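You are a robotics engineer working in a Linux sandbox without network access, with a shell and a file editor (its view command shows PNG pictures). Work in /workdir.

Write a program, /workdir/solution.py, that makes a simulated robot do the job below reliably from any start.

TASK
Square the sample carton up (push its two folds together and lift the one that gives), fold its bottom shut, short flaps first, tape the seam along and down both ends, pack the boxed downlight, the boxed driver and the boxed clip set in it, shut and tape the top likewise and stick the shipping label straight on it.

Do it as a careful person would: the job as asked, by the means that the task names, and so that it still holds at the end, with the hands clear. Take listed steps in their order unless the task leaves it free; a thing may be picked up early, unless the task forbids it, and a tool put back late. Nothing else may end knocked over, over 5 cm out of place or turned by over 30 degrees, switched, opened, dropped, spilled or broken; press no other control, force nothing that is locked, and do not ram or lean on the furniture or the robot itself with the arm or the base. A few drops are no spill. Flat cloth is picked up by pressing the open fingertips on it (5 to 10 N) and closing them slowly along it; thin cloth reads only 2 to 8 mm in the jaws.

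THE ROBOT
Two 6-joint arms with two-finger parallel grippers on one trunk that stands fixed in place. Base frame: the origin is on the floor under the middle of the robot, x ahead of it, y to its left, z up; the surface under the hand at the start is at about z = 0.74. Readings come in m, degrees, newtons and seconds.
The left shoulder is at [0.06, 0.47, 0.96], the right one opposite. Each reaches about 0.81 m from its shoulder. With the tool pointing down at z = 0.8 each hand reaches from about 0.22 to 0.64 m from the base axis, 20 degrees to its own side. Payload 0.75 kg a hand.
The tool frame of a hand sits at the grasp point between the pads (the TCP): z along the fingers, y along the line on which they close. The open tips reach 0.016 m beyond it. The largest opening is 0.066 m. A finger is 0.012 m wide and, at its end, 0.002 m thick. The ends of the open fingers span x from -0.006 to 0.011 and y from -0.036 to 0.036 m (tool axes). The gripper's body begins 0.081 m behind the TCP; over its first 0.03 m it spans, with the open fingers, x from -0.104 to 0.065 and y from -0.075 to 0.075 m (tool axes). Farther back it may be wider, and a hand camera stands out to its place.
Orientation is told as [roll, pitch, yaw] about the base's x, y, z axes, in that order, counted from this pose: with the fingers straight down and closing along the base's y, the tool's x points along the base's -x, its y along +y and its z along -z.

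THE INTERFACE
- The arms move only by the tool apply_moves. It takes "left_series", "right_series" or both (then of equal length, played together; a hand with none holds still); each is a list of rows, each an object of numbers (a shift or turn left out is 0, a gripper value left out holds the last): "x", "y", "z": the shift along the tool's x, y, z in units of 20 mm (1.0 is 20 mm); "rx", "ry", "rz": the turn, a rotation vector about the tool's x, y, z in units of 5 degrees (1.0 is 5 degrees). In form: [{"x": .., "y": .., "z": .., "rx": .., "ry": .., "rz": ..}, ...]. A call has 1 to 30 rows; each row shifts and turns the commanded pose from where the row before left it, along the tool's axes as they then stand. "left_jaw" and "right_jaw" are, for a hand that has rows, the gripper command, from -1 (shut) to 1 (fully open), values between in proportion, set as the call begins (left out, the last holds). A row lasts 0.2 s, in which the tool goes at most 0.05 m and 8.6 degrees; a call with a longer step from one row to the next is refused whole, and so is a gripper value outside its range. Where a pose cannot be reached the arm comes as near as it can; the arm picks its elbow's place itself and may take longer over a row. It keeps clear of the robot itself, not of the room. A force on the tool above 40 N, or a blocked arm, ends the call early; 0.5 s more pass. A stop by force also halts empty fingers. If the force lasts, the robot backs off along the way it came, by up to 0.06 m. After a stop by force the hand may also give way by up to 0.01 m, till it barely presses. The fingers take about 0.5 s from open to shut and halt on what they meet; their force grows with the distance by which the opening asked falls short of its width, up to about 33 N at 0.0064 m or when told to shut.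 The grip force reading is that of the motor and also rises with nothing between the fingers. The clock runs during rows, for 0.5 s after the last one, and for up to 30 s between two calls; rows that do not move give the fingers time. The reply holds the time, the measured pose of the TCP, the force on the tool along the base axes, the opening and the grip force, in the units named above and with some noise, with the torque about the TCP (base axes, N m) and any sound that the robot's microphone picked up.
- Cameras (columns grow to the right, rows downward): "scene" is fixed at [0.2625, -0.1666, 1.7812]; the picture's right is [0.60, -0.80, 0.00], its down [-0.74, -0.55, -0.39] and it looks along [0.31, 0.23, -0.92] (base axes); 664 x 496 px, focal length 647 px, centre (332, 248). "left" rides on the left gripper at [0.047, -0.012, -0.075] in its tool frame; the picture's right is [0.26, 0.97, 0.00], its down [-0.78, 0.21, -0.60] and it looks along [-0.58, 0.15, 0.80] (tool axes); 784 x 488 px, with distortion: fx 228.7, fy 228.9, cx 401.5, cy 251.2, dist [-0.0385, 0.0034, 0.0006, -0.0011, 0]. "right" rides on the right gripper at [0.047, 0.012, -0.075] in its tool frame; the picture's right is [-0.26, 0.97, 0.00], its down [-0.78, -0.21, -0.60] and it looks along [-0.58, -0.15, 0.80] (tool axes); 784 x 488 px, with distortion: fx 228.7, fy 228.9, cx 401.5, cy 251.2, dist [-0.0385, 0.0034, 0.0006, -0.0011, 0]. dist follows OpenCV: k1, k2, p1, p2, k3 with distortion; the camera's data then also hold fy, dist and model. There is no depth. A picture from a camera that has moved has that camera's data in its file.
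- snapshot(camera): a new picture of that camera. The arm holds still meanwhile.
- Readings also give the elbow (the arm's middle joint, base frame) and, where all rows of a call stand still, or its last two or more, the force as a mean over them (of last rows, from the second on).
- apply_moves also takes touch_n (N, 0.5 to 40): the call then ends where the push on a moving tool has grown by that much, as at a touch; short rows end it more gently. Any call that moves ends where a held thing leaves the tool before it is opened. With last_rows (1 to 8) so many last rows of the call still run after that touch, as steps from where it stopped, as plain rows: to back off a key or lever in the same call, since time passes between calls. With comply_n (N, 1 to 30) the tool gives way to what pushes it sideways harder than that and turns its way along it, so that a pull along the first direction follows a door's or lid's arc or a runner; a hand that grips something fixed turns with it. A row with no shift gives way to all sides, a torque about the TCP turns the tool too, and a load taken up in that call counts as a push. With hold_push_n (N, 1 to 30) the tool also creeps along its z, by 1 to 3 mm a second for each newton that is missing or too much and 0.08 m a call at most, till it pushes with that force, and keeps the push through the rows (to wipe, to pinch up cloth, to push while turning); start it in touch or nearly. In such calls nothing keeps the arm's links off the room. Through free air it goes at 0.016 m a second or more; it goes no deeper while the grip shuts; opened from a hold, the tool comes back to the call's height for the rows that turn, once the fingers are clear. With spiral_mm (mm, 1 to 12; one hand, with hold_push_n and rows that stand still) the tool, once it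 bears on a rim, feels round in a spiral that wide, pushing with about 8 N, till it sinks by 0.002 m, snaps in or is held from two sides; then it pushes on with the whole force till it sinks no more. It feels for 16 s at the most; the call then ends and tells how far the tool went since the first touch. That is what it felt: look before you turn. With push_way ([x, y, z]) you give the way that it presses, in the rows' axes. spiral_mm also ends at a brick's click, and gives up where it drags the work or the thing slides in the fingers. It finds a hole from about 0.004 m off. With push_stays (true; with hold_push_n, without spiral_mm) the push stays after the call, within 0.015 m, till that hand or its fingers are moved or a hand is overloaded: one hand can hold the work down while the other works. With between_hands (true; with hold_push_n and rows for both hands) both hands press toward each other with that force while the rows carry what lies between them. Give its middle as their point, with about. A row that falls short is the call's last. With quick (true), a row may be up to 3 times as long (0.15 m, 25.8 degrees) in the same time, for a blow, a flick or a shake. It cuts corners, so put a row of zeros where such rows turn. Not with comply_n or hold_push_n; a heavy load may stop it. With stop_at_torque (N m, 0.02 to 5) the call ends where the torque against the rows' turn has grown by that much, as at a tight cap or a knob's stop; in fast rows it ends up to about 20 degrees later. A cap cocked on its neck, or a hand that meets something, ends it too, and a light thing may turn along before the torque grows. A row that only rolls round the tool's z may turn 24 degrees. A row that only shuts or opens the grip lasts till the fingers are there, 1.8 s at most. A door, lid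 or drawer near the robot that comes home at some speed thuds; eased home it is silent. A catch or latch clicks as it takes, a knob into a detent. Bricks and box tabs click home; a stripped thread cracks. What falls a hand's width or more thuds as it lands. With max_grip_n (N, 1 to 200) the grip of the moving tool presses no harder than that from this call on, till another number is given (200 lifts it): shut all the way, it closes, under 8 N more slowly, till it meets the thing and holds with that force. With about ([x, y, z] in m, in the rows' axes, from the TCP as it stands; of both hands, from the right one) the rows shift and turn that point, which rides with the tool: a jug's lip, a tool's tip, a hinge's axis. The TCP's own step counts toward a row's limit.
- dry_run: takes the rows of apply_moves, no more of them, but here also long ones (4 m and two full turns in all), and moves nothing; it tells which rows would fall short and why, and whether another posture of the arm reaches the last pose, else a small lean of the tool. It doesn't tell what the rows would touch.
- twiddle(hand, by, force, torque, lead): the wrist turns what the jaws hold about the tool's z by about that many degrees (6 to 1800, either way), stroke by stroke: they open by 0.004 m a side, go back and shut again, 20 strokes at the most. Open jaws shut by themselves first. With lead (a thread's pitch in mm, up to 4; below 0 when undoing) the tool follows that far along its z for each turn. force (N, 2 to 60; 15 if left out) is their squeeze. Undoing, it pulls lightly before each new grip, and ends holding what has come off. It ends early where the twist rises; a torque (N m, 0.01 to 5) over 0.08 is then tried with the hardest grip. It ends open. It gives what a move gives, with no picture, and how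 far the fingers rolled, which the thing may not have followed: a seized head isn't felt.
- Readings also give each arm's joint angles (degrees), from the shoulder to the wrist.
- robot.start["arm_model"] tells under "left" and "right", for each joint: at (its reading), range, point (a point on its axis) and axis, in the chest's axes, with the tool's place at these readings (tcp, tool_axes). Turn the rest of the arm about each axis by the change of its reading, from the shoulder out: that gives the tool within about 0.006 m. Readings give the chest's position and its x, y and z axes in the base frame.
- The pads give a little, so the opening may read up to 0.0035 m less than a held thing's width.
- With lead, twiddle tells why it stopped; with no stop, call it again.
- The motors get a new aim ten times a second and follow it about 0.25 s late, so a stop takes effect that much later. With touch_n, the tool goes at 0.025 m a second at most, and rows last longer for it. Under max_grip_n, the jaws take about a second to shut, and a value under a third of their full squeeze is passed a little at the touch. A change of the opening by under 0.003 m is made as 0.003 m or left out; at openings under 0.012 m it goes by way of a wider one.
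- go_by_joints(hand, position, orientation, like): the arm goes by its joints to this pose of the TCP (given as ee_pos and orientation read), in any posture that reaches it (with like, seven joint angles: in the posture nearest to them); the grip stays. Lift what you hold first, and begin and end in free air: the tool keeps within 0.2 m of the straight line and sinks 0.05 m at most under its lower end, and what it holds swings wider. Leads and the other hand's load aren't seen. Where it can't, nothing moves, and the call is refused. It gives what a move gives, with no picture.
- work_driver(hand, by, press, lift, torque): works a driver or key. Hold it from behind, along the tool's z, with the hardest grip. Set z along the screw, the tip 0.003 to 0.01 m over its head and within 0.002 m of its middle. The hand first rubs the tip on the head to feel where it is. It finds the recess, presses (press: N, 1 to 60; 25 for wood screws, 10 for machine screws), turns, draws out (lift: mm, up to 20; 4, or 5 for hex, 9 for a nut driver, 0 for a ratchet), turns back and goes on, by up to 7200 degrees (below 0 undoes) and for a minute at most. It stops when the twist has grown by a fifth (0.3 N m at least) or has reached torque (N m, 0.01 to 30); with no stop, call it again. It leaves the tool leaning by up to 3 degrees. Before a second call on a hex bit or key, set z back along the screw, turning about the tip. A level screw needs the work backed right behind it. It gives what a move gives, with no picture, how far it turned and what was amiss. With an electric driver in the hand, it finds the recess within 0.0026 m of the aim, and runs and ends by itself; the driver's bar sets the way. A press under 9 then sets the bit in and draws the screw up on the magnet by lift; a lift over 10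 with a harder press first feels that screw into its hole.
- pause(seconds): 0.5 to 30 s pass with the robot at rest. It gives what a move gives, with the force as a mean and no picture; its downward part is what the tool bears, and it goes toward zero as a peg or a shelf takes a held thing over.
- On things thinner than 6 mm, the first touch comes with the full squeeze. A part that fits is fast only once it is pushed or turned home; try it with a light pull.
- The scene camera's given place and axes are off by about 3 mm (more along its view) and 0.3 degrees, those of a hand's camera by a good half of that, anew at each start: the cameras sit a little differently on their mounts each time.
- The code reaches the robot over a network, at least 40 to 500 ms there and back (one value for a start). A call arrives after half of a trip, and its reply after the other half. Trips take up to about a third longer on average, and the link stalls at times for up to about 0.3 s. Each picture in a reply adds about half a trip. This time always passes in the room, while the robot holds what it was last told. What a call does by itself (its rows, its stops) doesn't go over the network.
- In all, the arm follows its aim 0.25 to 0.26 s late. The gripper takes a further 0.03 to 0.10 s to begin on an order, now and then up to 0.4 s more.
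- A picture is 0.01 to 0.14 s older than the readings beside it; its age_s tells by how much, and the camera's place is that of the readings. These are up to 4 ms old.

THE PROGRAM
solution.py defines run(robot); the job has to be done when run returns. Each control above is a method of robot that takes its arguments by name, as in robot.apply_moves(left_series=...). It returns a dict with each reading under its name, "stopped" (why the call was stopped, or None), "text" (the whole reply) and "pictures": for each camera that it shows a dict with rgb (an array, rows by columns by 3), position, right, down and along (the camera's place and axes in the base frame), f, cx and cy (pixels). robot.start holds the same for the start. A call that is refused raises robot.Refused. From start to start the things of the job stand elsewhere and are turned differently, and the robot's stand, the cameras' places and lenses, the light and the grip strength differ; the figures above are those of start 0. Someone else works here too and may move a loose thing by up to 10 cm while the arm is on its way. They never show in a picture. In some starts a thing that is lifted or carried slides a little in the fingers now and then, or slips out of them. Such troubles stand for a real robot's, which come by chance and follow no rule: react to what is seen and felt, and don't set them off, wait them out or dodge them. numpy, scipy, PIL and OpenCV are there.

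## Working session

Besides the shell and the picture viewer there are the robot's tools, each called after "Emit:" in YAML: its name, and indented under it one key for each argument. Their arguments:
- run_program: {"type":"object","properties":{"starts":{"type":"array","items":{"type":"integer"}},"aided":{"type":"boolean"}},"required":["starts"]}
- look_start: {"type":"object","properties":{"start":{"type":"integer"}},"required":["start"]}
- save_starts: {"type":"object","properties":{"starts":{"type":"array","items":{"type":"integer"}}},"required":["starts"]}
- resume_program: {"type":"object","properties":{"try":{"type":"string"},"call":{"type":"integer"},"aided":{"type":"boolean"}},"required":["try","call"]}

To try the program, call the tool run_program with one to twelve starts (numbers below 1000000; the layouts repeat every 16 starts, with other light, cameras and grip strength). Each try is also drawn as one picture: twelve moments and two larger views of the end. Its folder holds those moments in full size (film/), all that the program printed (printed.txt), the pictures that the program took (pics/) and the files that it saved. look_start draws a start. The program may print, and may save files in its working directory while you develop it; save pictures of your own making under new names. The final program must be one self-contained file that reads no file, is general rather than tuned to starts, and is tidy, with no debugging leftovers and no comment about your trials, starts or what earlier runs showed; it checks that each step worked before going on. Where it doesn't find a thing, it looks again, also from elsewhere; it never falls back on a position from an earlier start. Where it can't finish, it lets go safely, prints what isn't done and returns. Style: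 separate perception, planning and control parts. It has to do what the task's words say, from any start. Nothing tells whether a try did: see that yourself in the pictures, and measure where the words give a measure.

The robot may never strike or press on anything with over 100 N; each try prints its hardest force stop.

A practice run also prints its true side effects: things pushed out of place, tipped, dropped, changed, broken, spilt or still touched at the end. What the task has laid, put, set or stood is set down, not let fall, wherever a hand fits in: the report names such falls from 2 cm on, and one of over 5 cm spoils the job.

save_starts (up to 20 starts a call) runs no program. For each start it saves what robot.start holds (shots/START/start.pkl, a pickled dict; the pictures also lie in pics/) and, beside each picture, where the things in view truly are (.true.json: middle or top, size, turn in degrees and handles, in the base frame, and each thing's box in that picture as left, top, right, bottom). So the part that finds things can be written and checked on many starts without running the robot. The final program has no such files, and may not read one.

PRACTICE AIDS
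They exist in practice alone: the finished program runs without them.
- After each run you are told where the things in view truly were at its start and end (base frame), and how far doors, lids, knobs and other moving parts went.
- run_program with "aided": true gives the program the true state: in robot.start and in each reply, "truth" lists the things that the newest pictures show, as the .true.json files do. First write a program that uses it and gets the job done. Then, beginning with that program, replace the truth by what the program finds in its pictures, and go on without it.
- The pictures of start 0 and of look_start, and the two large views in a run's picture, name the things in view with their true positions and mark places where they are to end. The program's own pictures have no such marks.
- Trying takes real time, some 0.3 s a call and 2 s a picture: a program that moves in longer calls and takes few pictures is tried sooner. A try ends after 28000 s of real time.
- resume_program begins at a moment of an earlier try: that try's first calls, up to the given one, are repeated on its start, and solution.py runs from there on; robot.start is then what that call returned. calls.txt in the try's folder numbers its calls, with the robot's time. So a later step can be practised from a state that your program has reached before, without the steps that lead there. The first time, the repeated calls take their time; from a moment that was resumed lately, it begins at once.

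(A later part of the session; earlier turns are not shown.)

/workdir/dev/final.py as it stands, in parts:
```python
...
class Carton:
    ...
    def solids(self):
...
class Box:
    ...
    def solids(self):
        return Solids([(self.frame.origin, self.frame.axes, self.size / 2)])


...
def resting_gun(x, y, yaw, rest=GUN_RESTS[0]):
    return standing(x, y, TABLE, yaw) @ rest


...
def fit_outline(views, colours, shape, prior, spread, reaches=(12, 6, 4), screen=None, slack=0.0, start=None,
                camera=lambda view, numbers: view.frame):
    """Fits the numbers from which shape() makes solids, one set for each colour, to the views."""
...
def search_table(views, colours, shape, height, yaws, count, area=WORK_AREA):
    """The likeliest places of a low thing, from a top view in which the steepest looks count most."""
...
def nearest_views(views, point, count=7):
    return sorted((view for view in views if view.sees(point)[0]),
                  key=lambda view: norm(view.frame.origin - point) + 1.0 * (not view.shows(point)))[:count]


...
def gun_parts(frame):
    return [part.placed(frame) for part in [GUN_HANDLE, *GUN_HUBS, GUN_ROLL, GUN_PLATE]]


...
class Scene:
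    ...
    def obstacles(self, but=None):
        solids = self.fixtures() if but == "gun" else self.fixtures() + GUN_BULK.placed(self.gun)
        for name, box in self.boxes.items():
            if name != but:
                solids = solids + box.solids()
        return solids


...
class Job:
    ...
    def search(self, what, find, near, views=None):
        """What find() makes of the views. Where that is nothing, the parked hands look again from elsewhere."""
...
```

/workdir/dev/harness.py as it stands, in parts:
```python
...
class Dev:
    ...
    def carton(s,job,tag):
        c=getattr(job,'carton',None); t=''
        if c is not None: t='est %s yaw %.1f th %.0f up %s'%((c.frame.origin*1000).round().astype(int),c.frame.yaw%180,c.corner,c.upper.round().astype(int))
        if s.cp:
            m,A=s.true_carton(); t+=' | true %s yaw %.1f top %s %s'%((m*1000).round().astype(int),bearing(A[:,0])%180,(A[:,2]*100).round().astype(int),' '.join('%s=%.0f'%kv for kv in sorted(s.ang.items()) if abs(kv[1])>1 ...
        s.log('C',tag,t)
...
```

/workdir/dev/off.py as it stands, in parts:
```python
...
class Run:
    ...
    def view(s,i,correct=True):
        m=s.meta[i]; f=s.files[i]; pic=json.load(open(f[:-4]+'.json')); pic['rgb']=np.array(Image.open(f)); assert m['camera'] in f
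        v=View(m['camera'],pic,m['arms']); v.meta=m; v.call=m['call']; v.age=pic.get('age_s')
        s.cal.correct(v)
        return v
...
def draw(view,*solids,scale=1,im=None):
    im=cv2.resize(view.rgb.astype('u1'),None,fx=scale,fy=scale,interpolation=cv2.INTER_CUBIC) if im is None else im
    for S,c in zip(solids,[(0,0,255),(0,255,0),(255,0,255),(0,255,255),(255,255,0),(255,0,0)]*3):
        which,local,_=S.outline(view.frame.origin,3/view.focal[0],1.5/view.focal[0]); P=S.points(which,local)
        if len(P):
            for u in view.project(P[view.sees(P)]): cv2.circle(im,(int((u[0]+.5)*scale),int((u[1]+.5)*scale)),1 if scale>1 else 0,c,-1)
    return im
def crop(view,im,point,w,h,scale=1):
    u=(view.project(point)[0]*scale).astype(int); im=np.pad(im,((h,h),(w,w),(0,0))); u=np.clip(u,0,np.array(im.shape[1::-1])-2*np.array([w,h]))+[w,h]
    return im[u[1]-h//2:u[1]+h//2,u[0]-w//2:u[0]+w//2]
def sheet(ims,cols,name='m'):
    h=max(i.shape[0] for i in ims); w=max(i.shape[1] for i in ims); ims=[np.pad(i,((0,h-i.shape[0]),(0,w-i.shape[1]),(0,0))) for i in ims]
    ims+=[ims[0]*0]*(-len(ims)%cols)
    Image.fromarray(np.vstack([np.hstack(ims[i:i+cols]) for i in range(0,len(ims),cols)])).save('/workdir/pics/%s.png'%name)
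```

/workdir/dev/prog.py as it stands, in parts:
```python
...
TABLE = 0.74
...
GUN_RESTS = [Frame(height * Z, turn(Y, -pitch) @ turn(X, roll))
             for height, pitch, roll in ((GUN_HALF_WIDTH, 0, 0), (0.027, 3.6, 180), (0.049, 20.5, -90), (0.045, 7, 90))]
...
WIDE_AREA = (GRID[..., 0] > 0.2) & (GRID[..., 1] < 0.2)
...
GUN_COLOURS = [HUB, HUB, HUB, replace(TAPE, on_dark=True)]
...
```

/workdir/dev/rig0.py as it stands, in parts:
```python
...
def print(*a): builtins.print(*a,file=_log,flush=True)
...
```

```bash
cd /workdir && cat > /tmp/h.py <<'E'
import re,glob,sys,numpy as np
for d in sorted(sum((glob.glob('runs/%s_*'%a) for a in sys.argv[2:]),[])):
    out=[]; on=False
    for l in open(d+'/log.txt'):
        l=re.sub(r' +',' ',l).replace('[ ','[').replace(' ]',']')
        m=re.search(r' G (.*?) true \[(.*?)\].* tw (\S+)',l)
        if m:
            tag=m[1].split(); p=[int(v) for v in m[2].split()]; tw=float(m[3])
            on=tag[0] in('ready','z','seen','run') and (p[0]>0)==(sys.argv[1]=='N')
            if not on: continue
            if tag[0]=='ready': out.append(' {')
            elif tag[0] in('seen','run'): out.append('@%d '%(p[2]))
        if on and 'HEARD' in l: out.append(l.split('HEARD')[1].replace('rip','R').replace('snap','s').replace(',','').replace(' ','').strip())
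        m=re.search(r' pry (\S+) borne (\S+)',l)
        if m and on: out.append('<%.0f>'%(10*float(m[2])) if out[-1][-1:] in 'R ' or out[-1][-1:]=='s' else '')
        m=re.search(r' seam \[(.*?)\] \[(.*?)\] \[(.*?)\]',l)
        if m: out.append('} '+''.join('#' if int(v)>18 else '.' for v in m[3 if sys.argv[1]=='N' else 1].split()))
    print(d[5:].replace('_start',':'),''.join(out))
E
python3 /tmp/h.py N 099 102 | cut -c1-330;  python3 /tmp/h.py F 102 | cut -c1-200
```

```text
099:1  {<5><6>sR<6>@-49 <6>@-60 <6>R<8>@-21 s} ### {<3><5><6><6><8>@-41 s {R<8>@-36 RsR<6>@-57 sR<9>@-24 s} .## {<3><4><6><7>@-42  {R<8>@-34 R<6>@-50 R<8>@-16 s} ###
099:14  {<4><4><6><6>R<7>@-41 R<5>@-53 R<6>R<10>@-14 s} ### {<5><6><7><7>@-40  {R<9>@-32 R<8>@-50 R<8>@-19 s} ###
099:15  {<4><5><6>R<7>@-36  {@-31 R<6>@-48 R<7>@-14 s} ### {<5><6><7>@-33 <4>@-50 <5>@-15 s} ..# {<5><6><6><7>@-36  {R<7>@-28 R<6>@-47 R<8>@-15 s} ###
099:17  {<5><6>sR<6>@-46 <3>@-56 <5>R<8>@-18 s} ###
099:21  {R<6>@-45 <6>@-51 R<6>R<9>@-21 s} ### {R<5><6><7>@-40  {<7>@-31  {@-36 R<5>@-49 R<7>@-18 s} ###
099:34  {<6><6><7>@-47  {R<7>@-33 R<6>@-55 <6>R<9>@-17 s} ### {<4><5><5>R<6><8>@-36 R<5>@-50 R<7>@-15 s} ###
099:35  {<5>R<6><6>@-39 R<4>@-51 R<7>@-15 s} ### {<6>@-41 R<5><7>@-50 <6>R<8>@-13 s} ###
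099:38  {R<6><7>R<7>@-43 R<4>@-54 <5>R<9>@-16 s} ### {R<5><6><6>@-40 R<5>@-50 R<6>R<8>@-15 s} ###
099:4  {R<5><7>@-35 R<5>@-50 R<6>@-14 s} ### {R<6>@-36  {@-33 R<5>@-50 <8>@-18 s} ###
099:43  {R<6><7><8>@-34 R<5>@-51 R<6>R<6>@-14 s} ### {R<6>@-36 R<4>@-52 R<7>@-20 s} ###
099:44  {R<6><8>@-39 R<5><7>@-55 R<7>@-19 s} ### {R<5><7><7>@-36 R<4>sR<8>@-58 sR<4>R@-23 s} ###
099:7  {<6>R<6>@-27 <4>R<5><8>@-43 <-1>@7 s {R<6><7><7>@-39 <5>R<9>@-55 <5>@-17 s {<6>sR<8>@-39 R<5>@-52 <6>R<9>@-13 s} ###} ###} ### {<5>R<8>@-34 R<5>@-48 R<6>@-13 s} ###
102:11  {<4>sR<5><7>@-43 <3>@-53 <5>R<8>@-13 s} ### {R<3><5><4><7>@-40 R<4>@-49 R<6>@-11 s} ###
102:32  {<6><6>R<7>@-45  {R<8>@-32 R<6>@-48 R<6>R<9>@-13 s} ### {<5><6><6>R<7>@-37  {<7>@-23 R<4>@-46 R<5>R<-1>@10 s} ###
102:34  {<5><5><6>@-43 <5>@-56 sR<6>@-23 s} ..# {<4><6><6><7>@-43  {R<7>@-34 R<5>@-54 R<7>@-19 s} ### {<4><5><7>@-44 RsR<4>@-55 sR<6>R<8>@-22 s} ###
102:35  {<6>R<5>R<6>@-44 <6>@-50 R<6>R<9>@-13 s} ### {<5><6>R<6>@-30 R<4>@-50 R<6>@-11 s} ###
102:36  {<6><6>sR<8>@-43 <4>@-52 <7>@-17 s} ..# {<4><6><6>@-39  {R<6>@-33 R<5>@-48 R<8>@-17 s} ### {<6><6>R<7>@-38 <3>R<8>@-49 R<7>@-14 s} ###
102:37  {<4><6><6><7>@-46 <4>@-52 <6>@-21 s} ... {<4><5>sR<6><8>@-52 <6>@-54 R<6>@-24 s} .## {<5><5><6><7>@-48 <4>@-53 <6>@-17 s} .## {sR<4><4><6><7>@-47 <4>sR<7>@-57 sR<7>@-24 s} .## {<4><5>R<5><7>@-51 <5>@-52 R<7>@-19 s} ###
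102:39  {sR<5><6><7>@-50  {R<9>@-36 R<9>@-54 R<8>@-20 s} ### {<5>R<6><8>@-45 <4>@-53 R<7>@-19 s} ###
102:40  {<4><5>sR<7><7>@-47 <5>@-57 <5>R<8>@-23 s} .##} .##} .##
102:41  {<5>sR<6><7>@-43 <5>@-53 R<7>@-15 s} ### {<5><6><7>R<8>@-40 R<5>@-50 R<6>R<8>@-16 s} ###
102:45  {<5><6><7>sR<7><8>@-39 R<4>@-51 R<6>R<8>@-12 s} ### {<5><6><6>R<7><8>@-40 R<5>@-51 R<7>@-14 s} ###
102:46 
102:47  {R<7><7>@-41 <4>R<7>@-52 R<7>@-18 s} ### {R<6><7>@-39 R<4>@-51 R<6>@-14 s} ###
102:11  {<6>R<6><8>@-39 R<7><9>@-54 R<7>@-15 R} ### {<6>R<7><8><8>@-33 <8>@-53 <9>@-16 R} ###
102:32  {<5><5>R<7>R<8>@-38  {<8><8>R<8>R<9>@-41 R<7><9>@-54 R<8>@-20 R} ### {<6><6>R<7><9>@-35  {<6>R<7>R<7><8>@-40 R<8>@-52 R<8>@-11 R} ###
102:34  {<6><7>R<7><9>@-44 <7>@-54 R<7>@-12 R} ###} ### {<6>R<7><8><10>@-45 <8><9>@-49 R<7>@-10 R} ###
102:35  {R<7><8>R<8>R<8>R<9>@-43 RR<7>@-47 R<8>@-11 R} ### {R<7><8><9>@-38 <6>R<9>@-44 R<8>@-6 R} ###
102:36  {<7><8>R<8>@-35 R<8>@-55 R<7>@-14 R} ###} ### {R<8><8><9>@-37 R<7><8>@-50 R<7>@-6 R} ###
102:37  {<6><6><8>R<7><9>@-39 R<8>@-51 R<7>@-14 R} ###} ###} ### {<5><7>R<6><8>@-40 <5>R<9>@-45 R<7>@-6 R} ###} ###
102:39  {R<7><7><9>@-37  {R<7>R<9>@-41 R<8>@-47 R<7>@-10 R} ### {R<8>@-34 R<8>@-49 R<8>@-14 R} ###
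102:40  {R<6><6><7><8>@-40 R<7>@-52 R<7>R<9>@-14 R} ###} ###} ###
102:41  {<8>R<7><8><10>@-38 R<8>@-52 R<8>R<10>@-14 R} ### {R<7><8><8><9>@-36 R<7>@-49 R<8>@-11 R} ###
102:45  {R<6><7><8><9>@-39 R<8>@-49 R<9>@-13 R} ### {<8>R<7><8><8><9>@-38 <6>R<9>@-51 R<10>@-15 R} ###
102:46 
102:47  {R<6><8><10>@-36 R<7>@-48 R<9>@-13 R} ### {R<8>@-36 R<8>@-49 R<7>R<10>@-11 R} ###
```

```bash
cd /workdir && sed -n '/G run -8/,$p' runs/102_start40/log.txt | grep -vE "^[0-9/]+ +(pry|pressed)" | sed -n '1,16p' | cut -c1-220; grep -E "^39[0-9]" runs/102_start40/calls.txt | cut -c1-200; cat dev/pic.py
```

```text
325/765 G run -8 p20 rips 4 true [-134   -5  -14] est [-85   8  38] aim [-81   5  39] turn [-0.9  5.1 19.3] F [-2  2 -6] tw -0.86 op 27.2 box [398 -44 876] 153 q [ 18  25  83 -76 -42 111]
326/768    OPENING right tape gun 27.2 -> 21.8
330/772    in hand [10.2 -1.3  2.8 -4.6  9.3  0.8] 202 307
330/772       tracked [10.  -1.1  2.4 -4.5  9.5  0.9 -1.3 -0.5  0.4  0.1  1.  -0.5] 161 252
335/782 HEARD rip
338/786 G on top -0 true [-113    0    9] est [-112    1   11] aim [-107    0   11] turn [-0.1  0.5 -0.7] F [ 0 -2  8] tw -0.01 op 21.7 box [399 -44 876] 152 q [ 33   9  95 -76 -24  65]
339/789 HEARD rip, rip
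341/791 G third rips 3 true [-49   0   8] est [-47   1  11] aim [-40   0  11] turn [-0.1  0.4 -0.2] F [-4 -4  4] tw -0.06 op 21.7 box [399 -44 876] 153 q [ 42   4 102 -60 -16  50]
348/811 HEARD rip, rip, rip
351/812    in hand [ 9.6 -1.   2.1 -4.3  8.2  0.7] 128 234
351/812       tracked [ 9.6 -1.1  2.3 -4.3  8.   0.6 -1.1 -1.3  0.2  0.1  0.9 -0.8] 130 232
352/816 HEARD rip
354/818 G end rips 7 true [114  -6   8] est [116  -1  10] aim [122   0  12] turn [-0.1  0.5 -0.2] F [-1  0  6] tw 0.02 op 21.7 box [397 -47 876] 152 q [ 68   1 107  50 -16 -54]
360/827    in hand [ 8.7  1.9 -0.1 -1.6  9.5  0.2] 114 269
360/827       tracked [ 9.  -0.8  3.1 -5.1  7.4 -0.5 -0.7 -2.2  3.4 -0.   0.6 -0.8] 111 233
366/838 G ready true [142  -5 -35] est [145  -2 -36] aim [146  -2 -36] turn [-0.1  0.5  0.3] F [ 0  0 -8] tw 0.38 op 21.7 box [397 -47 876] 152 q [ 95  22 104  57 -53 -95]
390 877.0 s go_by_joints
391 880.3 s apply_moves
392 881.9 s pause
393 882.1 s snapshot
394 882.5 s snapshot
395 885.5 s snapshot
396 889.3 s apply_moves
397 891.0 s apply_moves
398 893.0 s apply_moves
399 894.7 s apply_moves
"""pic.py RUN call[,call..] [x y w] : scene (or other) pictures taken at/after these calls, cropped"""
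import sys,glob,json,os
from PIL import Image
d=sorted(glob.glob('/workdir/runs/%s*'%sys.argv[1]))[0]
snaps=[int(l.split()[0]) for l in open(d+'/calls.txt') if 'snapshot' in l]
F=[f for f in sorted(glob.glob(d+'/pics/*.png'),key=lambda f:int(os.path.basename(f).split('_')[0])) if not os.path.basename(f).startswith('000')]
snaps=snaps[len(snaps)-len(F):]
x,y,w=map(int,sys.argv[3:6]) if len(sys.argv)>3 else (220,200,280)
ims=[]
for c in map(int,sys.argv[2].split(',')):
    k=next(i for i,s in enumerate(snaps) if s>=c); im=Image.open(F[k]); print(snaps[k],F[k])
    ims.append(im.crop((x,y,x+w,y+w)).resize((460,460),Image.BICUBIC) if 'scene' in F[k] else im.crop((150,0,638,488)).resize((460,460)))
o=Image.new('RGB',(460*len(ims),460)); [o.paste(m,(460*i,0)) for i,m in enumerate(ims)]; o.save('/workdir/pics/m.png')
```

View /workdir/runs/102_start40/film.png

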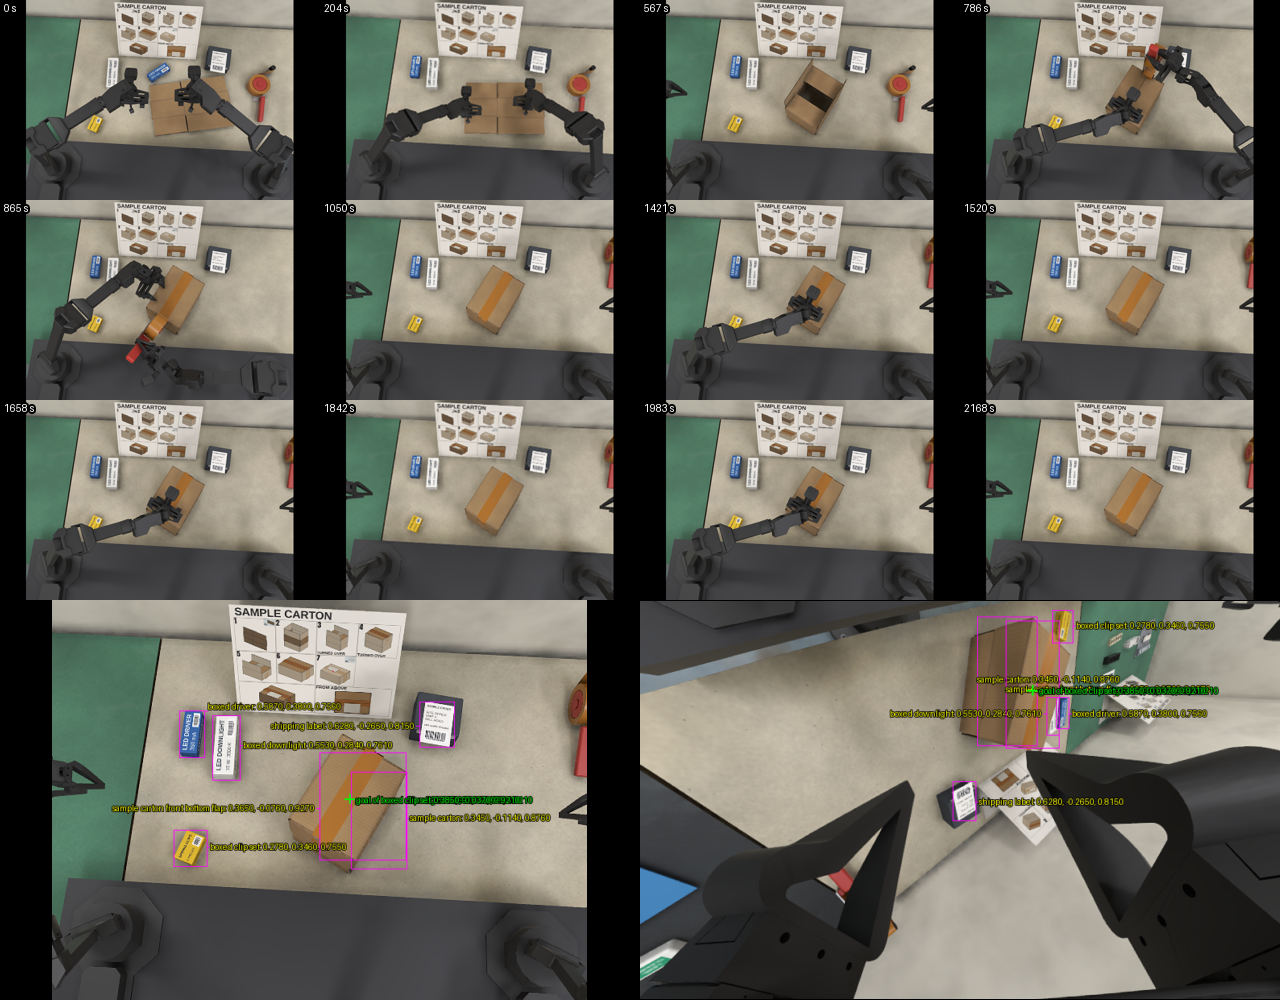

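```bash
cd /workdir && cat dev/off.py | head -60; cat > /tmp/t.py <<'E'
from off import *
r=Run('102_start40'); I=[i for i,m in enumerate(r.meta) if 396<m['call']<=425]
for i in I:
    m=r.meta[i]; print(i,m['call'],m['camera'],[(t['centre'],t.get('yaw'),t.get('tilt'),t.get('handles')) for t in (m['truth'] or []) if 'gun' in t['name']])
ims=[r.view(i).rgb.astype('u1') for i in I if r.meta[i]['camera']=='right'][:6]
Image.fromarray(np.vstack([np.hstack([cv2.resize(x,(588,366)) for x in ims[k:k+3]]) for k in (0,3)])).save('/workdir/pics/m.png')
E
./py /tmp/t.py
```

```text
"""offline helpers: load the views of a run"""
import sys; sys.path.insert(0,'/workdir/dev')
from prog import *
import prog,pickle,glob,json,time,cmodel,os
from PIL import Image
np.set_printoptions(suppress=True,linewidth=220,precision=1)
def rundir(r): return r if r.startswith('/') else '/workdir/runs/'+r if os.path.isdir('/workdir/runs/'+r) else sorted(glob.glob('/workdir/runs/%s*'%r))[-1]
class Run:
    def __init__(s,r):
        s.dir=rundir(r); d=pickle.load(open(s.dir+'/dev.pkl','rb')); s.job,s.meta,s.moves=d['job'],d['views'],d['moves']; s.cal=s.job.rig.calibration; s.asks=d.get('asks')
        s.files=[f for f in sorted(glob.glob(s.dir+'/pics/*.png'),key=lambda f:int(os.path.basename(f).split('_')[0])) if not os.path.basename(f).startswith('000')][-len(s.meta):]
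    def view(s,i,correct=True):
        m=s.meta[i]; f=s.files[i]; pic=json.load(open(f[:-4]+'.json')); pic['rgb']=np.array(Image.open(f)); assert m['camera'] in f
        v=View(m['camera'],pic,m['arms']); v.meta=m; v.call=m['call']; v.age=pic.get('age_s')
        s.cal.correct(v)
        return v
    def at(s,call): return s.view([m['call'] for m in s.meta].index(call))
    def truth(s,upto=None):
        out={}
        for m in s.meta[:upto]: out.update({t['name']:t for t in m['truth'] or []})
        return out
def draw(view,*solids,scale=1,im=None):
    im=cv2.resize(view.rgb.astype('u1'),None,fx=scale,fy=scale,interpolation=cv2.INTER_CUBIC) if im is None else im
    for S,c in zip(solids,[(0,0,255),(0,255,0),(255,0,255),(0,255,255),(255,255,0),(255,0,0)]*3):
        which,local,_=S.outline(view.frame.origin,3/view.focal[0],1.5/view.focal[0]); P=S.points(which,local)
        if len(P):
            for u in view.project(P[view.sees(P)]): cv2.circle(im,(int((u[0]+.5)*scale),int((u[1]+.5)*scale)),1 if scale>1 else 0,c,-1)
    return im
def crop(view,im,point,w,h,scale=1):
    u=(view.project(point)[0]*scale).astype(int); im=np.pad(im,((h,h),(w,w),(0,0))); u=np.clip(u,0,np.array(im.shape[1::-1])-2*np.array([w,h]))+[w,h]
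    return im[u[1]-h//2:u[1]+h//2,u[0]-w//2:u[0]+w//2]
def sheet(ims,cols,name='m'):
    h=max(i.shape[0] for i in ims); w=max(i.shape[1] for i in ims); ims=[np.pad(i,((0,h-i.shape[0]),(0,w-i.shape[1]),(0,0))) for i in ims]
    ims+=[ims[0]*0]*(-len(ims)%cols)
    Image.fromarray(np.vstack([np.hstack(ims[i:i+cols]) for i in range(0,len(ims),cols)])).save('/workdir/pics/%s.png'%name)
98 402 scene []
99 403 left []
100 404 right []
101 405 scene []
102 406 left []
103 407 right []
104 410 right []
105 413 right []
106 416 right [([0.677, -0.662, 0.789], -3.0, 90, [[0.584, -0.658, 0.772]])]
107 419 right [([0.677, -0.662, 0.789], -3.0, 90, [[0.584, -0.658, 0.772]])]
108 422 right [([0.677, -0.662, 0.789], -3.0, 90, [[0.584, -0.658, 0.772]])]
```

View /workdir/pics/m.png

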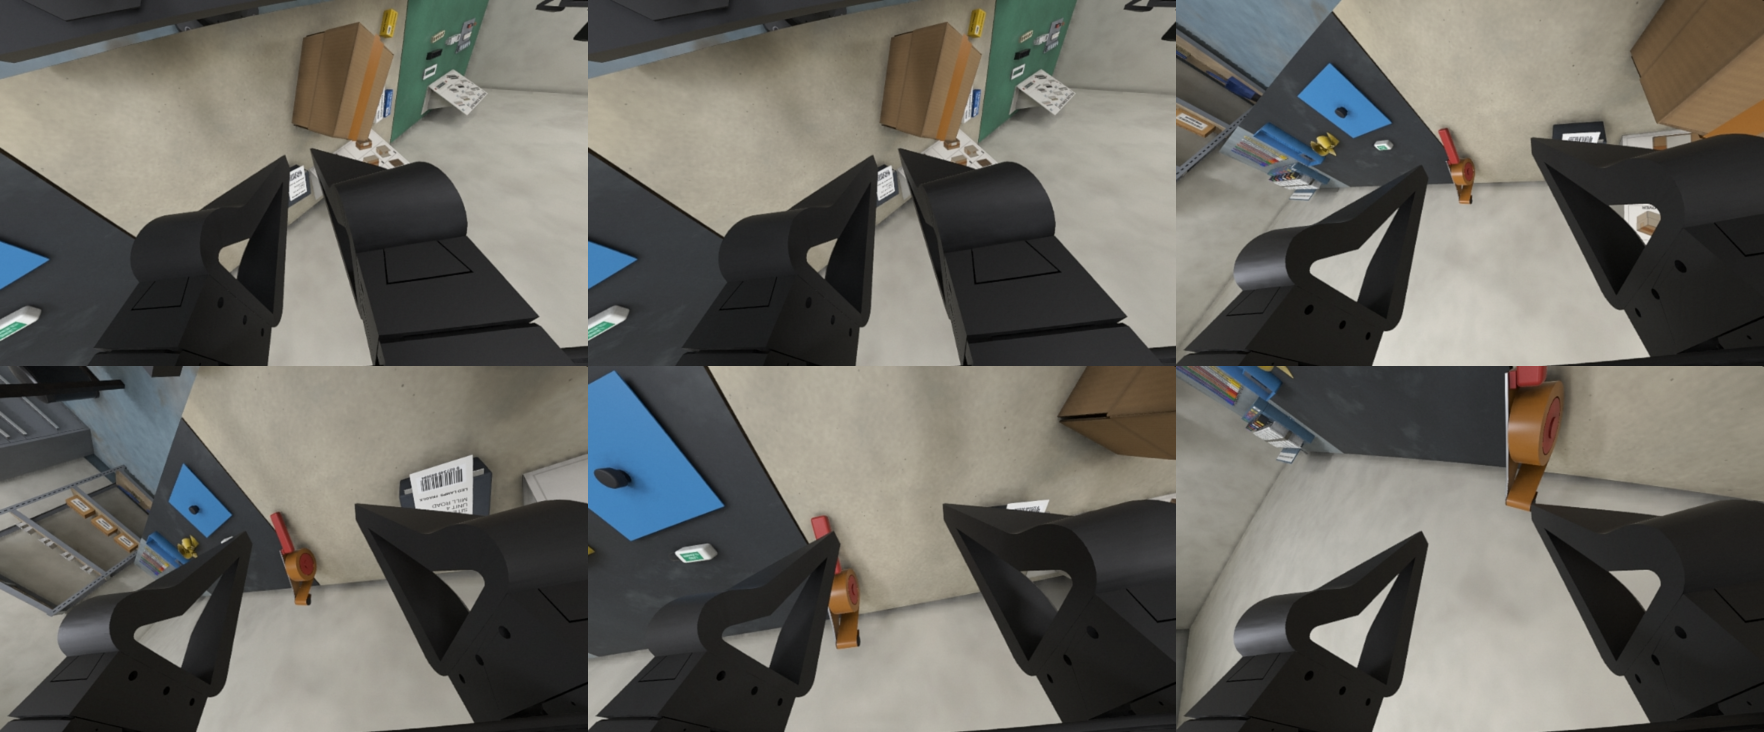

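```bash
cd /workdir && sed -n 1,135p dev/src/30_perception.py
```

```text
# ======================================================================================
# Perception: pictures, colours and outlines
# ======================================================================================

@dataclass(frozen=True)
class Colour:
    """A colour as log(R/G) and log(G/B), counted from the table's, which cancels light and cast."""
    chroma: tuple
    stray: float
    strongest: float = 3.5
    dimmest: float = 0.28
    on_dark: bool = False
    stickers: bool = False


CARD = Colour((0.16, 0.19), 0.06)
WHITE = Colour((-0.033, -0.072), 0.045, strongest=2.8, dimmest=0.45)
PAPER = Colour((-0.045, -0.10), 0.05, strongest=2.0, dimmest=0.8, on_dark=True)
BLUE = Colour((-0.42, -0.5), 0.14, dimmest=0.15, stickers=True)
YELLOW = Colour((0.12, 1.05), 0.17, stickers=True)
RED = Colour((0.7, -0.03), 0.13, dimmest=0.2)
HUB = replace(RED, on_dark=True)
GLOSSY_RED = Colour((0.15, -0.12), 0.3, strongest=9.0, dimmest=0.22, on_dark=True)
TAPE = Colour((0.36, 0.46), 0.1, dimmest=0.2)

# The top view on which pictures are laid out; where things lie on it, and how far a falling gun may tumble.
CELL = 0.004
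PLAN_X, PLAN_Y = np.arange(0.12, 0.92, CELL), np.arange(-0.9, 0.58, CELL)
GRID = np.dstack(np.meshgrid(PLAN_X, PLAN_Y, indexing="ij"))
WORK_AREA = (np.abs(GRID[..., 0] - 0.47) < 0.27) & (GRID[..., 1] > -0.66)
WIDE_AREA = (GRID[..., 0] > 0.2) & (GRID[..., 1] < 0.2)


class View:
    """One picture, with its colours, the place of its camera, and each arm's joints and opening."""

    def __init__(self, camera, picture, arms):
        self.camera, self.arms = camera, arms
        axes = Rotation.from_matrix(np.column_stack([picture[k] for k in ("right", "down", "along")])).as_matrix()
        self.given = self.frame = Frame(picture["position"], axes)
        self.focal = np.array([picture["f"], picture.get("fy", picture["f"])])
        self.centre = np.array([picture["cx"], picture["cy"]]) - 0.5
        self.distortion = np.array(picture.get("dist", [0.0] * 5), float)
        soft = cv2.GaussianBlur(np.asarray(picture["rgb"], np.float32)[..., :3], (0, 0), 0.7) + 4
        self.light, self.chroma = soft.mean(2), -np.diff(np.log(soft), axis=2)
        self.tint, self.level, self.bias = np.zeros(2), 160.0, 0.0
        self.clear = np.ones(self.light.shape, np.uint8)
        self.rgb = np.asarray(picture["rgb"])[..., :3]  #dev

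    def project(self, points, frame=None):
        p = (frame or self.frame).local(np.atleast_2d(points))
        x, y = (p[:, :2] / np.maximum(p[:, 2:], 0.4 * np.linalg.norm(p, axis=1)[:, None])).T
        k1, k2, p1, p2, k3 = self.distortion
        r = x * x + y * y
        s = 1 + r * (k1 + r * (k2 + r * k3))
        bent = [x * s + 2 * p1 * x * y + p2 * (r + 2 * x * x), y * s + p1 * (r + 2 * y * y) + 2 * p2 * x * y]
        return np.column_stack(bent) * self.focal + self.centre

    def rays(self, pixels):
        straight = cv2.undistortPoints(((pixels - self.centre) / self.focal)[:, None], np.eye(3), self.distortion)
        return np.insert(straight[:, 0], 2, 1.0, axis=1) @ self.frame.axes.T

    def sees(self, points, border=3):
        p, at = self.frame.local(np.atleast_2d(points)), self.project(points)
        inside = (at > border) & (at < np.array(self.light.shape[::-1]) - 1 - border)
        return (p[:, 2] > 0.42 * np.linalg.norm(p, axis=1)) & inside.all(1)

    def covered(self, solids):
        """The pixels that these solids cover."""
        image = np.zeros(self.light.shape, np.uint8)
        for part in solids.blocks():
            skin = Solids([part]).skin(0.03)
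            ahead = self.frame.local(skin)[:, 2] > 0.003
            if ahead.sum() >= 3:
                cv2.fillConvexPoly(image, cv2.convexHull(np.rint(self.project(skin[ahead])).astype(np.int32)), 1)
        return image

    def blind_to(self, solids):
        """This view without the pixels on and close to these solids."""
        view = copy.copy(self)
        view.clear = self.clear * (1 - cv2.dilate(self.covered(solids), np.ones((5, 5), np.uint8)))
        return view

    def seen_from(self, frame):
        view = copy.copy(self)
        view.frame = frame
        return view

    def shows(self, point):
        return bool(self.sees(point)[0] and self.clear[tuple(self.project(point)[0, ::-1].astype(int))])

    def plan(self, image, height):
        """The image laid out on the table's top view at a height; zero where it shows nothing."""
        points = np.insert(GRID, 2, height, axis=2).reshape(-1, 3)
        at = np.where(self.sees(points)[:, None], self.project(points), -9).astype(np.float32)
        return cv2.remap(image.astype(np.float32), at.reshape(len(PLAN_X), -1, 2), None, cv2.INTER_LINEAR)

    def guess_tint(self):
        """The table's colour, found as the one that stands beside the carton's in the picture."""
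        light, chroma = self.plan(self.light, TABLE), self.plan(self.chroma, TABLE)
        chroma = chroma[light > 70]
        bins = np.arange(-0.205, 0.6, 0.01)
        counts = cv2.GaussianBlur(np.histogram2d(*chroma.T, bins=[bins, bins])[0], (0, 0), 1.5)
        da, db = (round(c / 0.01) for c in CARD.chroma)
        both = counts[:-da, :-db] * counts[da:, db:]
        tint = bins[list(np.unravel_index(both.argmax(), both.shape))] + 0.005
        card = chroma[(np.abs(chroma - tint - CARD.chroma) < 0.05).all(1)]
        return np.median(card, 0) - CARD.chroma if len(card) > 300 else np.full(2, np.nan)

    def set_tint(self, tint):
        self.tint = tint
        table = self.light[self.bare_table()]
        if len(table) > 2000:
            self.level = float(np.percentile(table, 60))

    def bare_table(self):
        return (np.abs(self.chroma - self.tint) < [0.045, 0.055]).all(2) & (self.light > 75)

    def layer(self, colour):
        """For each pixel, how much it has of the colour, and how sure that is: the robot is dark."""
        a, b = np.moveaxis(self.chroma - self.tint.astype(np.float32), 2, 0)
        ca, cb = colour.chroma
        size = math.hypot(ca, cb)
        along, across = (ca * a + cb * b) / size ** 2, (cb * a - ca * b) / size
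        light = self.light / self.level
        share = (np.clip(along, 0, 1) * np.clip(2 - np.abs(across) / colour.stray / (0.7 + 0.3 * np.abs(along)), 0, 1)
                 * np.clip(2 * (colour.strongest - along) + 1, 0, 1) * np.clip((light - colour.dimmest) / 0.1 + 1, 0, 1))
        if colour.stickers:
            around = cv2.morphologyEx((share > 0.6).astype(np.uint8), cv2.MORPH_CLOSE, np.ones((3, 3), np.uint8))
            outlines = cv2.findContours(around, cv2.RETR_EXTERNAL, cv2.CHAIN_APPROX_SIMPLE)[0]
            around = cv2.drawContours(around, [cv2.convexHull(outline) for outline in outlines], -1, 1, -1)
            share = np.maximum(share, cv2.erode(around, np.ones((3, 3), np.uint8)))
        sure = np.maximum(np.clip((light - max(colour.dimmest, 0.42)) / 0.1 + 0.5, 0, 1), share > 0.8)
```

```bash
cd /workdir && sed -n 135,402p dev/src/30_perception.py
```

```text
        sure = np.maximum(np.clip((light - max(colour.dimmest, 0.42)) / 0.1 + 0.5, 0, 1), share > 0.8)
        return share, self.clear * (np.ones_like(sure) if colour.on_dark else sure)


class Edges:
    """Where a colour really ends in a view, near samples of the outline that some solids would have."""
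    FLANK = 4

    def __init__(self, view, layer, solids, reach, screen=None):
        eye, focal = view.frame.origin, view.focal[0]
        which, local, outward = solids.outline(eye, 6 / focal, 1.5 / focal)
        rays = solids.points(which, local) - eye
        keep = view.sees(eye + rays)
        if screen is not None:
            keep &= screen.hits(eye, rays) > 0.995
        which, local, outward, rays = which[keep], local[keep], outward[keep], rays[keep]
        at = view.project(eye + rays)
        normal = (view.project(eye + rays + 1e-4 * np.cross(outward, rays)) - at)[:, ::-1] * [1, -1]
        normal *= np.sign(((view.project(eye + rays + 1e-4 * outward) - at) * normal).sum(1))[:, None]
        normal /= np.linalg.norm(normal, axis=1)[:, None] + 1e-12
        found, good, plain = self.scan(layer, at, normal, reach)
        self.view, self.expected = view, int((plain | good).sum())
        self.which, self.local, self.normal = which[good], local[good], normal[good]
        self.found = (at + found[:, None] * normal)[good]

    def scan(self, layer, at, normal, reach):
        """Along each normal: how far out the step lies, whether it is one, and whether one could show."""
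        w = self.FLANK
        steps = np.arange(-reach - w, reach + w + 1)
        line = (at[:, None] + steps[None, :, None] * normal[:, None])[..., ::-1].transpose(2, 0, 1)
        share, sure = (map_coordinates(image, line, order=1) for image in layer)
        total = np.cumsum(np.pad((2 * share - 1) * sure, ((0, 0), (1, 0))), 1)
        mid = np.arange(w, len(steps) - w)
        score = (total[:, mid] - total[:, mid - w] - total[:, mid + w + 1] + total[:, mid + 1]) / (2 * w)
        best = np.argmax(score - 0.15 * np.abs(steps[mid]) / reach, 1)
        rows, window = np.arange(len(best))[:, None], mid[best][:, None] + np.arange(-w, w + 1)
        step = share[rows, window]
        high, low = step[:, :2].mean(1)[:, None], step[:, -2:].mean(1)[:, None]
        width = np.clip((step[:, 1:-1] - low) / np.maximum(high - low, 0.1), -0.2, 1.2).sum(1)
        good = (score[rows[:, 0], best] > 0.5) & (sure[rows, window].min(1) > 0.3)
        return steps[mid[best]] - w + 0.5 + width, good, sure[:, reach:reach + 2 * w + 1].min(1) > 0.5

    def agreeing(self, solids, frame, pixels, metres):
        """How many of the edges found lie this near to the outline of the solids."""
        far = np.linalg.norm(solids.points(self.which, self.local) - frame.origin, axis=1)
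        return int((np.abs(self.misses(solids, frame)) < np.maximum(pixels, metres * self.view.focal[0] / far)).sum())

    def misses(self, solids, frame=None):
        """By how many pixels the outline of the solids lies outside the edges found."""
        at = self.view.project(solids.points(self.which, self.local), frame)
        return ((at - self.found) * self.normal).sum(1) - self.view.bias


def robust_fit(misses, numbers, prior, spread, noise):
    """The numbers near the prior that make most misses small, and how uncertain each of them stays."""
    for _ in range(2):
        miss = misses(numbers)
        slope = np.column_stack([(misses(numbers + 1e-3 * step) - miss) / 1e-3 for step in np.diag(spread)])
        change = np.zeros(len(numbers))
        for widen in (4, 3, 2, 1.5, 1, 1, 1):
            weight = 0.3 / ((widen * noise) ** 2 + (miss + slope @ change) ** 2)
            normal = slope.T @ (weight[:, None] * slope) + np.eye(len(numbers))
            change = np.linalg.solve(normal, (prior - numbers) / spread - slope.T @ (weight * miss))
        numbers = numbers + change * spread
    return numbers, np.sqrt(np.diag(np.linalg.inv(normal))) * spread


@dataclass
class Fit:
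    """A fitted shape: its numbers, their uncertainty, and how much of its outline the pictures bear out."""
    numbers: np.ndarray
    doubt: np.ndarray
    matched: int
    expected: int

    @property
    def share(self):
        return self.matched / max(self.expected, 1)

    @property
    def merit(self):
        return self.matched - 0.5 * (self.expected - self.matched)


def fit_outline(views, colours, shape, prior, spread, reaches=(12, 6, 4), screen=None, slack=0.0, start=None,
                camera=lambda view, numbers: view.frame):
    """Fits the numbers from which shape() makes solids, one set for each colour, to the views."""
    prior, spread = np.array(prior, float), np.array(spread, float)
    layers = [(view, k, view.layer(colour)) for view in views for k, colour in enumerate(colours)]
    numbers = prior if start is None else start

    def misses(values):
        parts, frames = shape(values), {view: camera(view, values) for view in views}
        return np.concatenate([found.misses(parts[k], frames[view]) for view, k, found in edges])

    for reach in reaches:
        solids = shape(numbers)
        others = [[part for part in solids + [screen] if part is not None and part is not own] for own in solids]
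        screens = [sum(parts[1:], parts[0]) if parts else None for parts in others]
        edges = [(view, k, Edges(view.seen_from(camera(view, numbers)), layer, solids[k], reach, screens[k]))
                 for view, k, layer in layers]
        numbers, doubt = robust_fit(misses, numbers, prior, spread, max(0.5, reach / 8))
    solids = shape(numbers)
    matched = sum(found.agreeing(solids[k], camera(view, numbers), 0.45 * reaches[-1], slack) for view, k, found in edges)
    return Fit(numbers, doubt, matched, sum(found.expected for *_, found in edges))


def shadow(solids, eye, height, middle, radius=None):
    """What the solids cover on the top view at a height, seen from the eye, in cells round the middle."""
    cells = []
    for centre, axes, half in solids.blocks():
        rays = centre + (CORNERS * half) @ axes.T - eye
        spots = eye + rays * ((height - eye[2]) / np.minimum(rays[:, 2:], -0.03))
        cells.append(np.clip((spots - middle)[:, 1::-1] / CELL, -90, 90))
    radius = radius or int(np.abs(cells).max()) + 8
    image = np.zeros((2 * radius + 1, 2 * radius + 1), np.uint8)
    for spots in cells:
        cv2.fillConvexPoly(image, cv2.convexHull(np.rint((spots + radius) * 8).astype(np.int32)), 1, shift=3)
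    return image


def peaks(scores, yaws, count):
    """The x, y and yaw of the highest scores on the top view, well apart from each other."""
    places = []
    while len(places) < count and scores.max() > 0:
        k, i, j = np.unravel_index(scores.argmax(), scores.shape)
        places.append(np.array([PLAN_X[i], PLAN_Y[j], yaws[k]]))
        scores[:, np.hypot(*(GRID - places[-1][:2]).T).T < 0.05] = 0
    return places


def cover_score(plan, solids, eye, height, middle):
    """For each cell: how well the solids, moved there from the middle, cover what the plan holds."""
    inside = shadow(solids, eye, height, middle)
    rim = cv2.dilate(inside, np.ones((7, 7), np.uint8)) - inside
    core = cv2.erode(inside, np.ones((9, 9), np.uint8))
    return cv2.filter2D(plan, -1, (inside - 0.7 * core - rim).astype(np.float32), borderType=cv2.BORDER_CONSTANT)


def evidence(view, colour, height):
    share, sure = view.layer(colour)
    return view.plan((2 * share - 1) * sure, height)


def search_table(views, colours, shape, height, yaws, count, area=WORK_AREA):
    """The likeliest places of a low thing, from a top view in which the steepest looks count most."""
    steep = [(1 + ((GRID - view.frame.origin[:2]) ** 2).sum(2) / (view.frame.origin[2] - height) ** 2) ** -3
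             * view.plan(view.clear, height) for view in views]
    plans = [(sum(weight * evidence(view, colour, height) for view, weight in zip(views, steep))
              / (sum(steep) + 0.05)).astype(np.float32) for colour in colours]
    scores = [sum(cover_score(plan, solids, 100 * Z, height, ZERO) for plan, solids in zip(plans, shape([0, 0, yaw])))
              for yaw in yaws]
    return peaks(np.array(scores) * area, yaws, count)


def search_near(views, colours, shape, height, yaws, near, within, count=1):
    """The likeliest places of a thing near a given one, from its outline as each camera would see it."""
    middle = np.r_[near[:2], height]
    plans = [(view.frame.origin, k, evidence(view, colour, height)) for view in views for k, colour in enumerate(colours)]
    scores = []
    for yaw in yaws:
        parts = shape([*near[:2], yaw])
        scores.append(sum(cover_score(plan, parts[k], eye, height, middle) for eye, k, plan in plans))
    scores = np.array(scores)
    scores[:, np.hypot(*(GRID - near[:2]).T).T > within] = 0
    return peaks(scores, yaws, count)


# ======================================================================================
# Perception: where the hands and the cameras truly are
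# ======================================================================================

class Calibration:
    """Each arm's joint offsets, foot and camera mount, the scene camera's error, and the cameras' colours."""
    ARM_SPREAD = [2, 0.6, 0.6, 3, 2, 4] + [0.003] * 3 + [0.0016] * 3 + [0.18] * 3
    SCENE_SPREAD = [0.004] * 3 + [0.3] * 3
    SPREAD = np.array(ARM_SPREAD * 2 + SCENE_SPREAD + [0.5] * 3)
    CAMERAS = HANDS + ("scene",)

    def __init__(self, numbers=None):
        self.numbers = np.zeros(len(self.SPREAD)) if numbers is None else numbers
        self.tints = {}

    def of_arm(self, hand):
        """Joint offsets, shift of the foot, error of the camera's mount."""
        first = HANDS.index(hand) * len(self.ARM_SPREAD)
        return np.split(self.numbers[first:first + len(self.ARM_SPREAD)], [6, 9])

    def true_tcp(self, hand, joints):
        offsets, foot, _ = self.of_arm(hand)
        return Posture(hand, joints + offsets).tcp.shifted(foot)

    def camera_frame(self, view):
        if view.camera == "scene":
            return view.given.nudged(self.numbers[-9:-3])
        joints = view.arms[view.camera][0]
        mount = Posture(view.camera, joints).tcp.inverse() @ view.given
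        return self.true_tcp(view.camera, joints) @ mount.nudged(self.of_arm(view.camera)[2])

    def edge_bias(self, view):
        return self.numbers[-3:][self.CAMERAS.index(view.camera)]

    def correct(self, view):
        view.frame, view.bias = self.camera_frame(view), self.edge_bias(view)
        left, right = (arm_solids(hand, joints + self.of_arm(hand)[0], opening).placed(Frame(self.of_arm(hand)[1]))
                       for hand, (joints, opening) in view.arms.items())
        view.clear = 1 - view.covered(left + right)
        view.set_tint(self.tints[view.camera] if view.camera in self.tints else view.guess_tint())
        return view

    def learn_tints(self, views):
        for camera in {view.camera for view in views}:
            self.tints[camera] = np.nanmedian([view.guess_tint() for view in views if view.camera == camera], 0)


def aim_camera(view, solids):
    """Moves a view's camera till the solids of card fit its picture; gives the edges that it then finds."""
    layer, start, change = view.layer(CARD), view.frame, np.zeros(6)
    for reach in (40, 25, 12, 6, 4):
        view.frame = start.nudged(change)
        edges = Edges(view, layer, solids, reach)
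        change, _ = robust_fit(lambda c: edges.misses(solids, start.nudged(c)), change, np.zeros(6),
                               np.array([0.01] * 3 + [3.0] * 3), max(0.5, reach / 8))
    return edges


def calibrate(calibration, views, place):
    """Fits the calibration and the flat carton's x, y and yaw together, to views of that carton.

    Gives the carton's place and, for each view, the share of the outline that then fits.
    """
    def misses(values):
        trial, solids = Calibration(values[3:]), flat_carton(*values[:3]).solids()
        return np.concatenate([found.misses(solids, trial.camera_frame(found.view)) + found.view.bias
                               - trial.edge_bias(found.view) for found in edges])

    calibration.learn_tints(views)
    prior, spread = np.r_[place, np.zeros(len(Calibration.SPREAD))], np.r_[0.02, 0.02, 3.0, Calibration.SPREAD]
    numbers = np.r_[place, calibration.numbers]
    edges = [aim_camera(calibration.correct(view), flat_carton(*place).solids()) for view in views]
    for noise, reach in ((3.0, 8), (0.8, 4), (0.4, 4)):
        numbers, _ = robust_fit(misses, numbers, prior, spread, noise)
        calibration.numbers, solids = numbers[3:], flat_carton(*numbers[:3]).solids()
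        edges = [Edges(calibration.correct(view), view.layer(CARD), solids, reach) for view in views]
    return numbers[:3], [(np.abs(found.misses(solids)) < 1.5).sum() / max(found.expected, 30) for found in edges]


# ======================================================================================
# Perception: the things
# ======================================================================================

BOX_COLOURS = {"downlight": WHITE, "driver": BLUE, "clip set": YELLOW}
GUN_COLOURS = [HUB, HUB, HUB, replace(TAPE, on_dark=True)]


def nearest_views(views, point, count=7):
    return sorted((view for view in views if view.sees(point)[0]),
                  key=lambda view: norm(view.frame.origin - point) + 1.0 * (not view.shows(point)))[:count]


def fit_place(views, colours, shape, height, place, screen=None, lenient=False):
    """The fit of x, y and yaw from a rough place, or None where the pictures do not bear it out."""
    views = nearest_views(views, np.r_[place[:2], height])
    reaches, slack = ((12, 8, 6), 0.004) if lenient else ((12, 6, 4), 0.0018)
    fit = views and fit_outline(views, colours, shape, place, [0.012, 0.012, 6], reaches, screen, slack)
    return fit if fit and fit.share > 0.65 and fit.matched >= 15 and fit.doubt[:2].max() < 0.003 else None
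```

```bash
cd /workdir && cat > /tmp/t.py <<'E'
from off import *
class D:
    def log(s,*a): pass
prog.DEV=D()
r=Run('102_start40'); V=[r.view(i) for i in range(101,109)]; S=r.job.scene; screen=S.obstacles(but='gun')+r.job.carton.solids()
shape=lambda v: gun_parts(resting_gun(*v,GUN_RESTS[2])); P=np.array([0.677,-0.662,-3]); H=TABLE+0.045
vs=nearest_views(V,np.r_[P[:2],H]); print([v.call for v in vs])
for reaches,slack in (((12,8,6),0.004),((12,6,4),0.0018)):
    f=fit_outline(vs,GUN_COLOURS,shape,P,[0.012,0.012,6],reaches,screen,slack); print(f.numbers*[1e3,1e3,1],f.matched,f.expected,f.doubt*1000)
    for v in vs:
        g=fit_outline([v],GUN_COLOURS,shape,P,[0.012,0.012,6],reaches,screen,slack); print('   ',v.call,g.numbers*[1e3,1e3,1],g.matched,g.expected)
print([p*[1e3,1e3,1] for p in search_table(V,GUN_COLOURS,shape,H,np.arange(-180,180,8),5,WIDE_AREA)])
ims=[crop(v,draw(v,*shape(f.numbers),scale=2),np.r_[P[:2],H],400,400,2) for v in vs]; sheet(ims,4)
E
./py /tmp/t.py
```

```text
[419, 422, 416, 413, 410, 406, 407]
[ 681.  -661.1   -2.7] 170 249 [  0.4   0.3 266.9]
    419 [ 683.2 -661.3   -3.4] 37 62
    422 [ 679.8 -659.9   -3. ] 52 75
    416 [ 681.7 -662.    -2.7] 24 38
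    413 [ 678.7 -667.1   -4.3] 30 36
    410 [ 678.  -664.2   -3.6] 21 26
    406 [ 673.7 -662.4   -3.1] 9 12
    407 [ 677. -662.   -3.] 0 0
[ 680.8 -661.1   -2.7] 144 249 [  0.3   0.3 206.4]
    419 [ 682.4 -660.9   -3.8] 27 63
    422 [ 679.7 -660.    -2.9] 48 75
    416 [ 681.7 -662.2   -2.7] 25 38
    413 [ 678.7 -667.    -4.4] 28 36
    410 [ 677.8 -663.5   -3.4] 20 26
    406 [ 674.4 -661.9   -3.3] 9 12
    407 [ 677. -662.   -3.] 0 0
[array([ 680., -672.,  -12.]), array([ 548., -112.,  148.]), array([ 760., -676.,  -36.]), array([ 492., -624.,  164.]), array([484., -68., -36.])]
```

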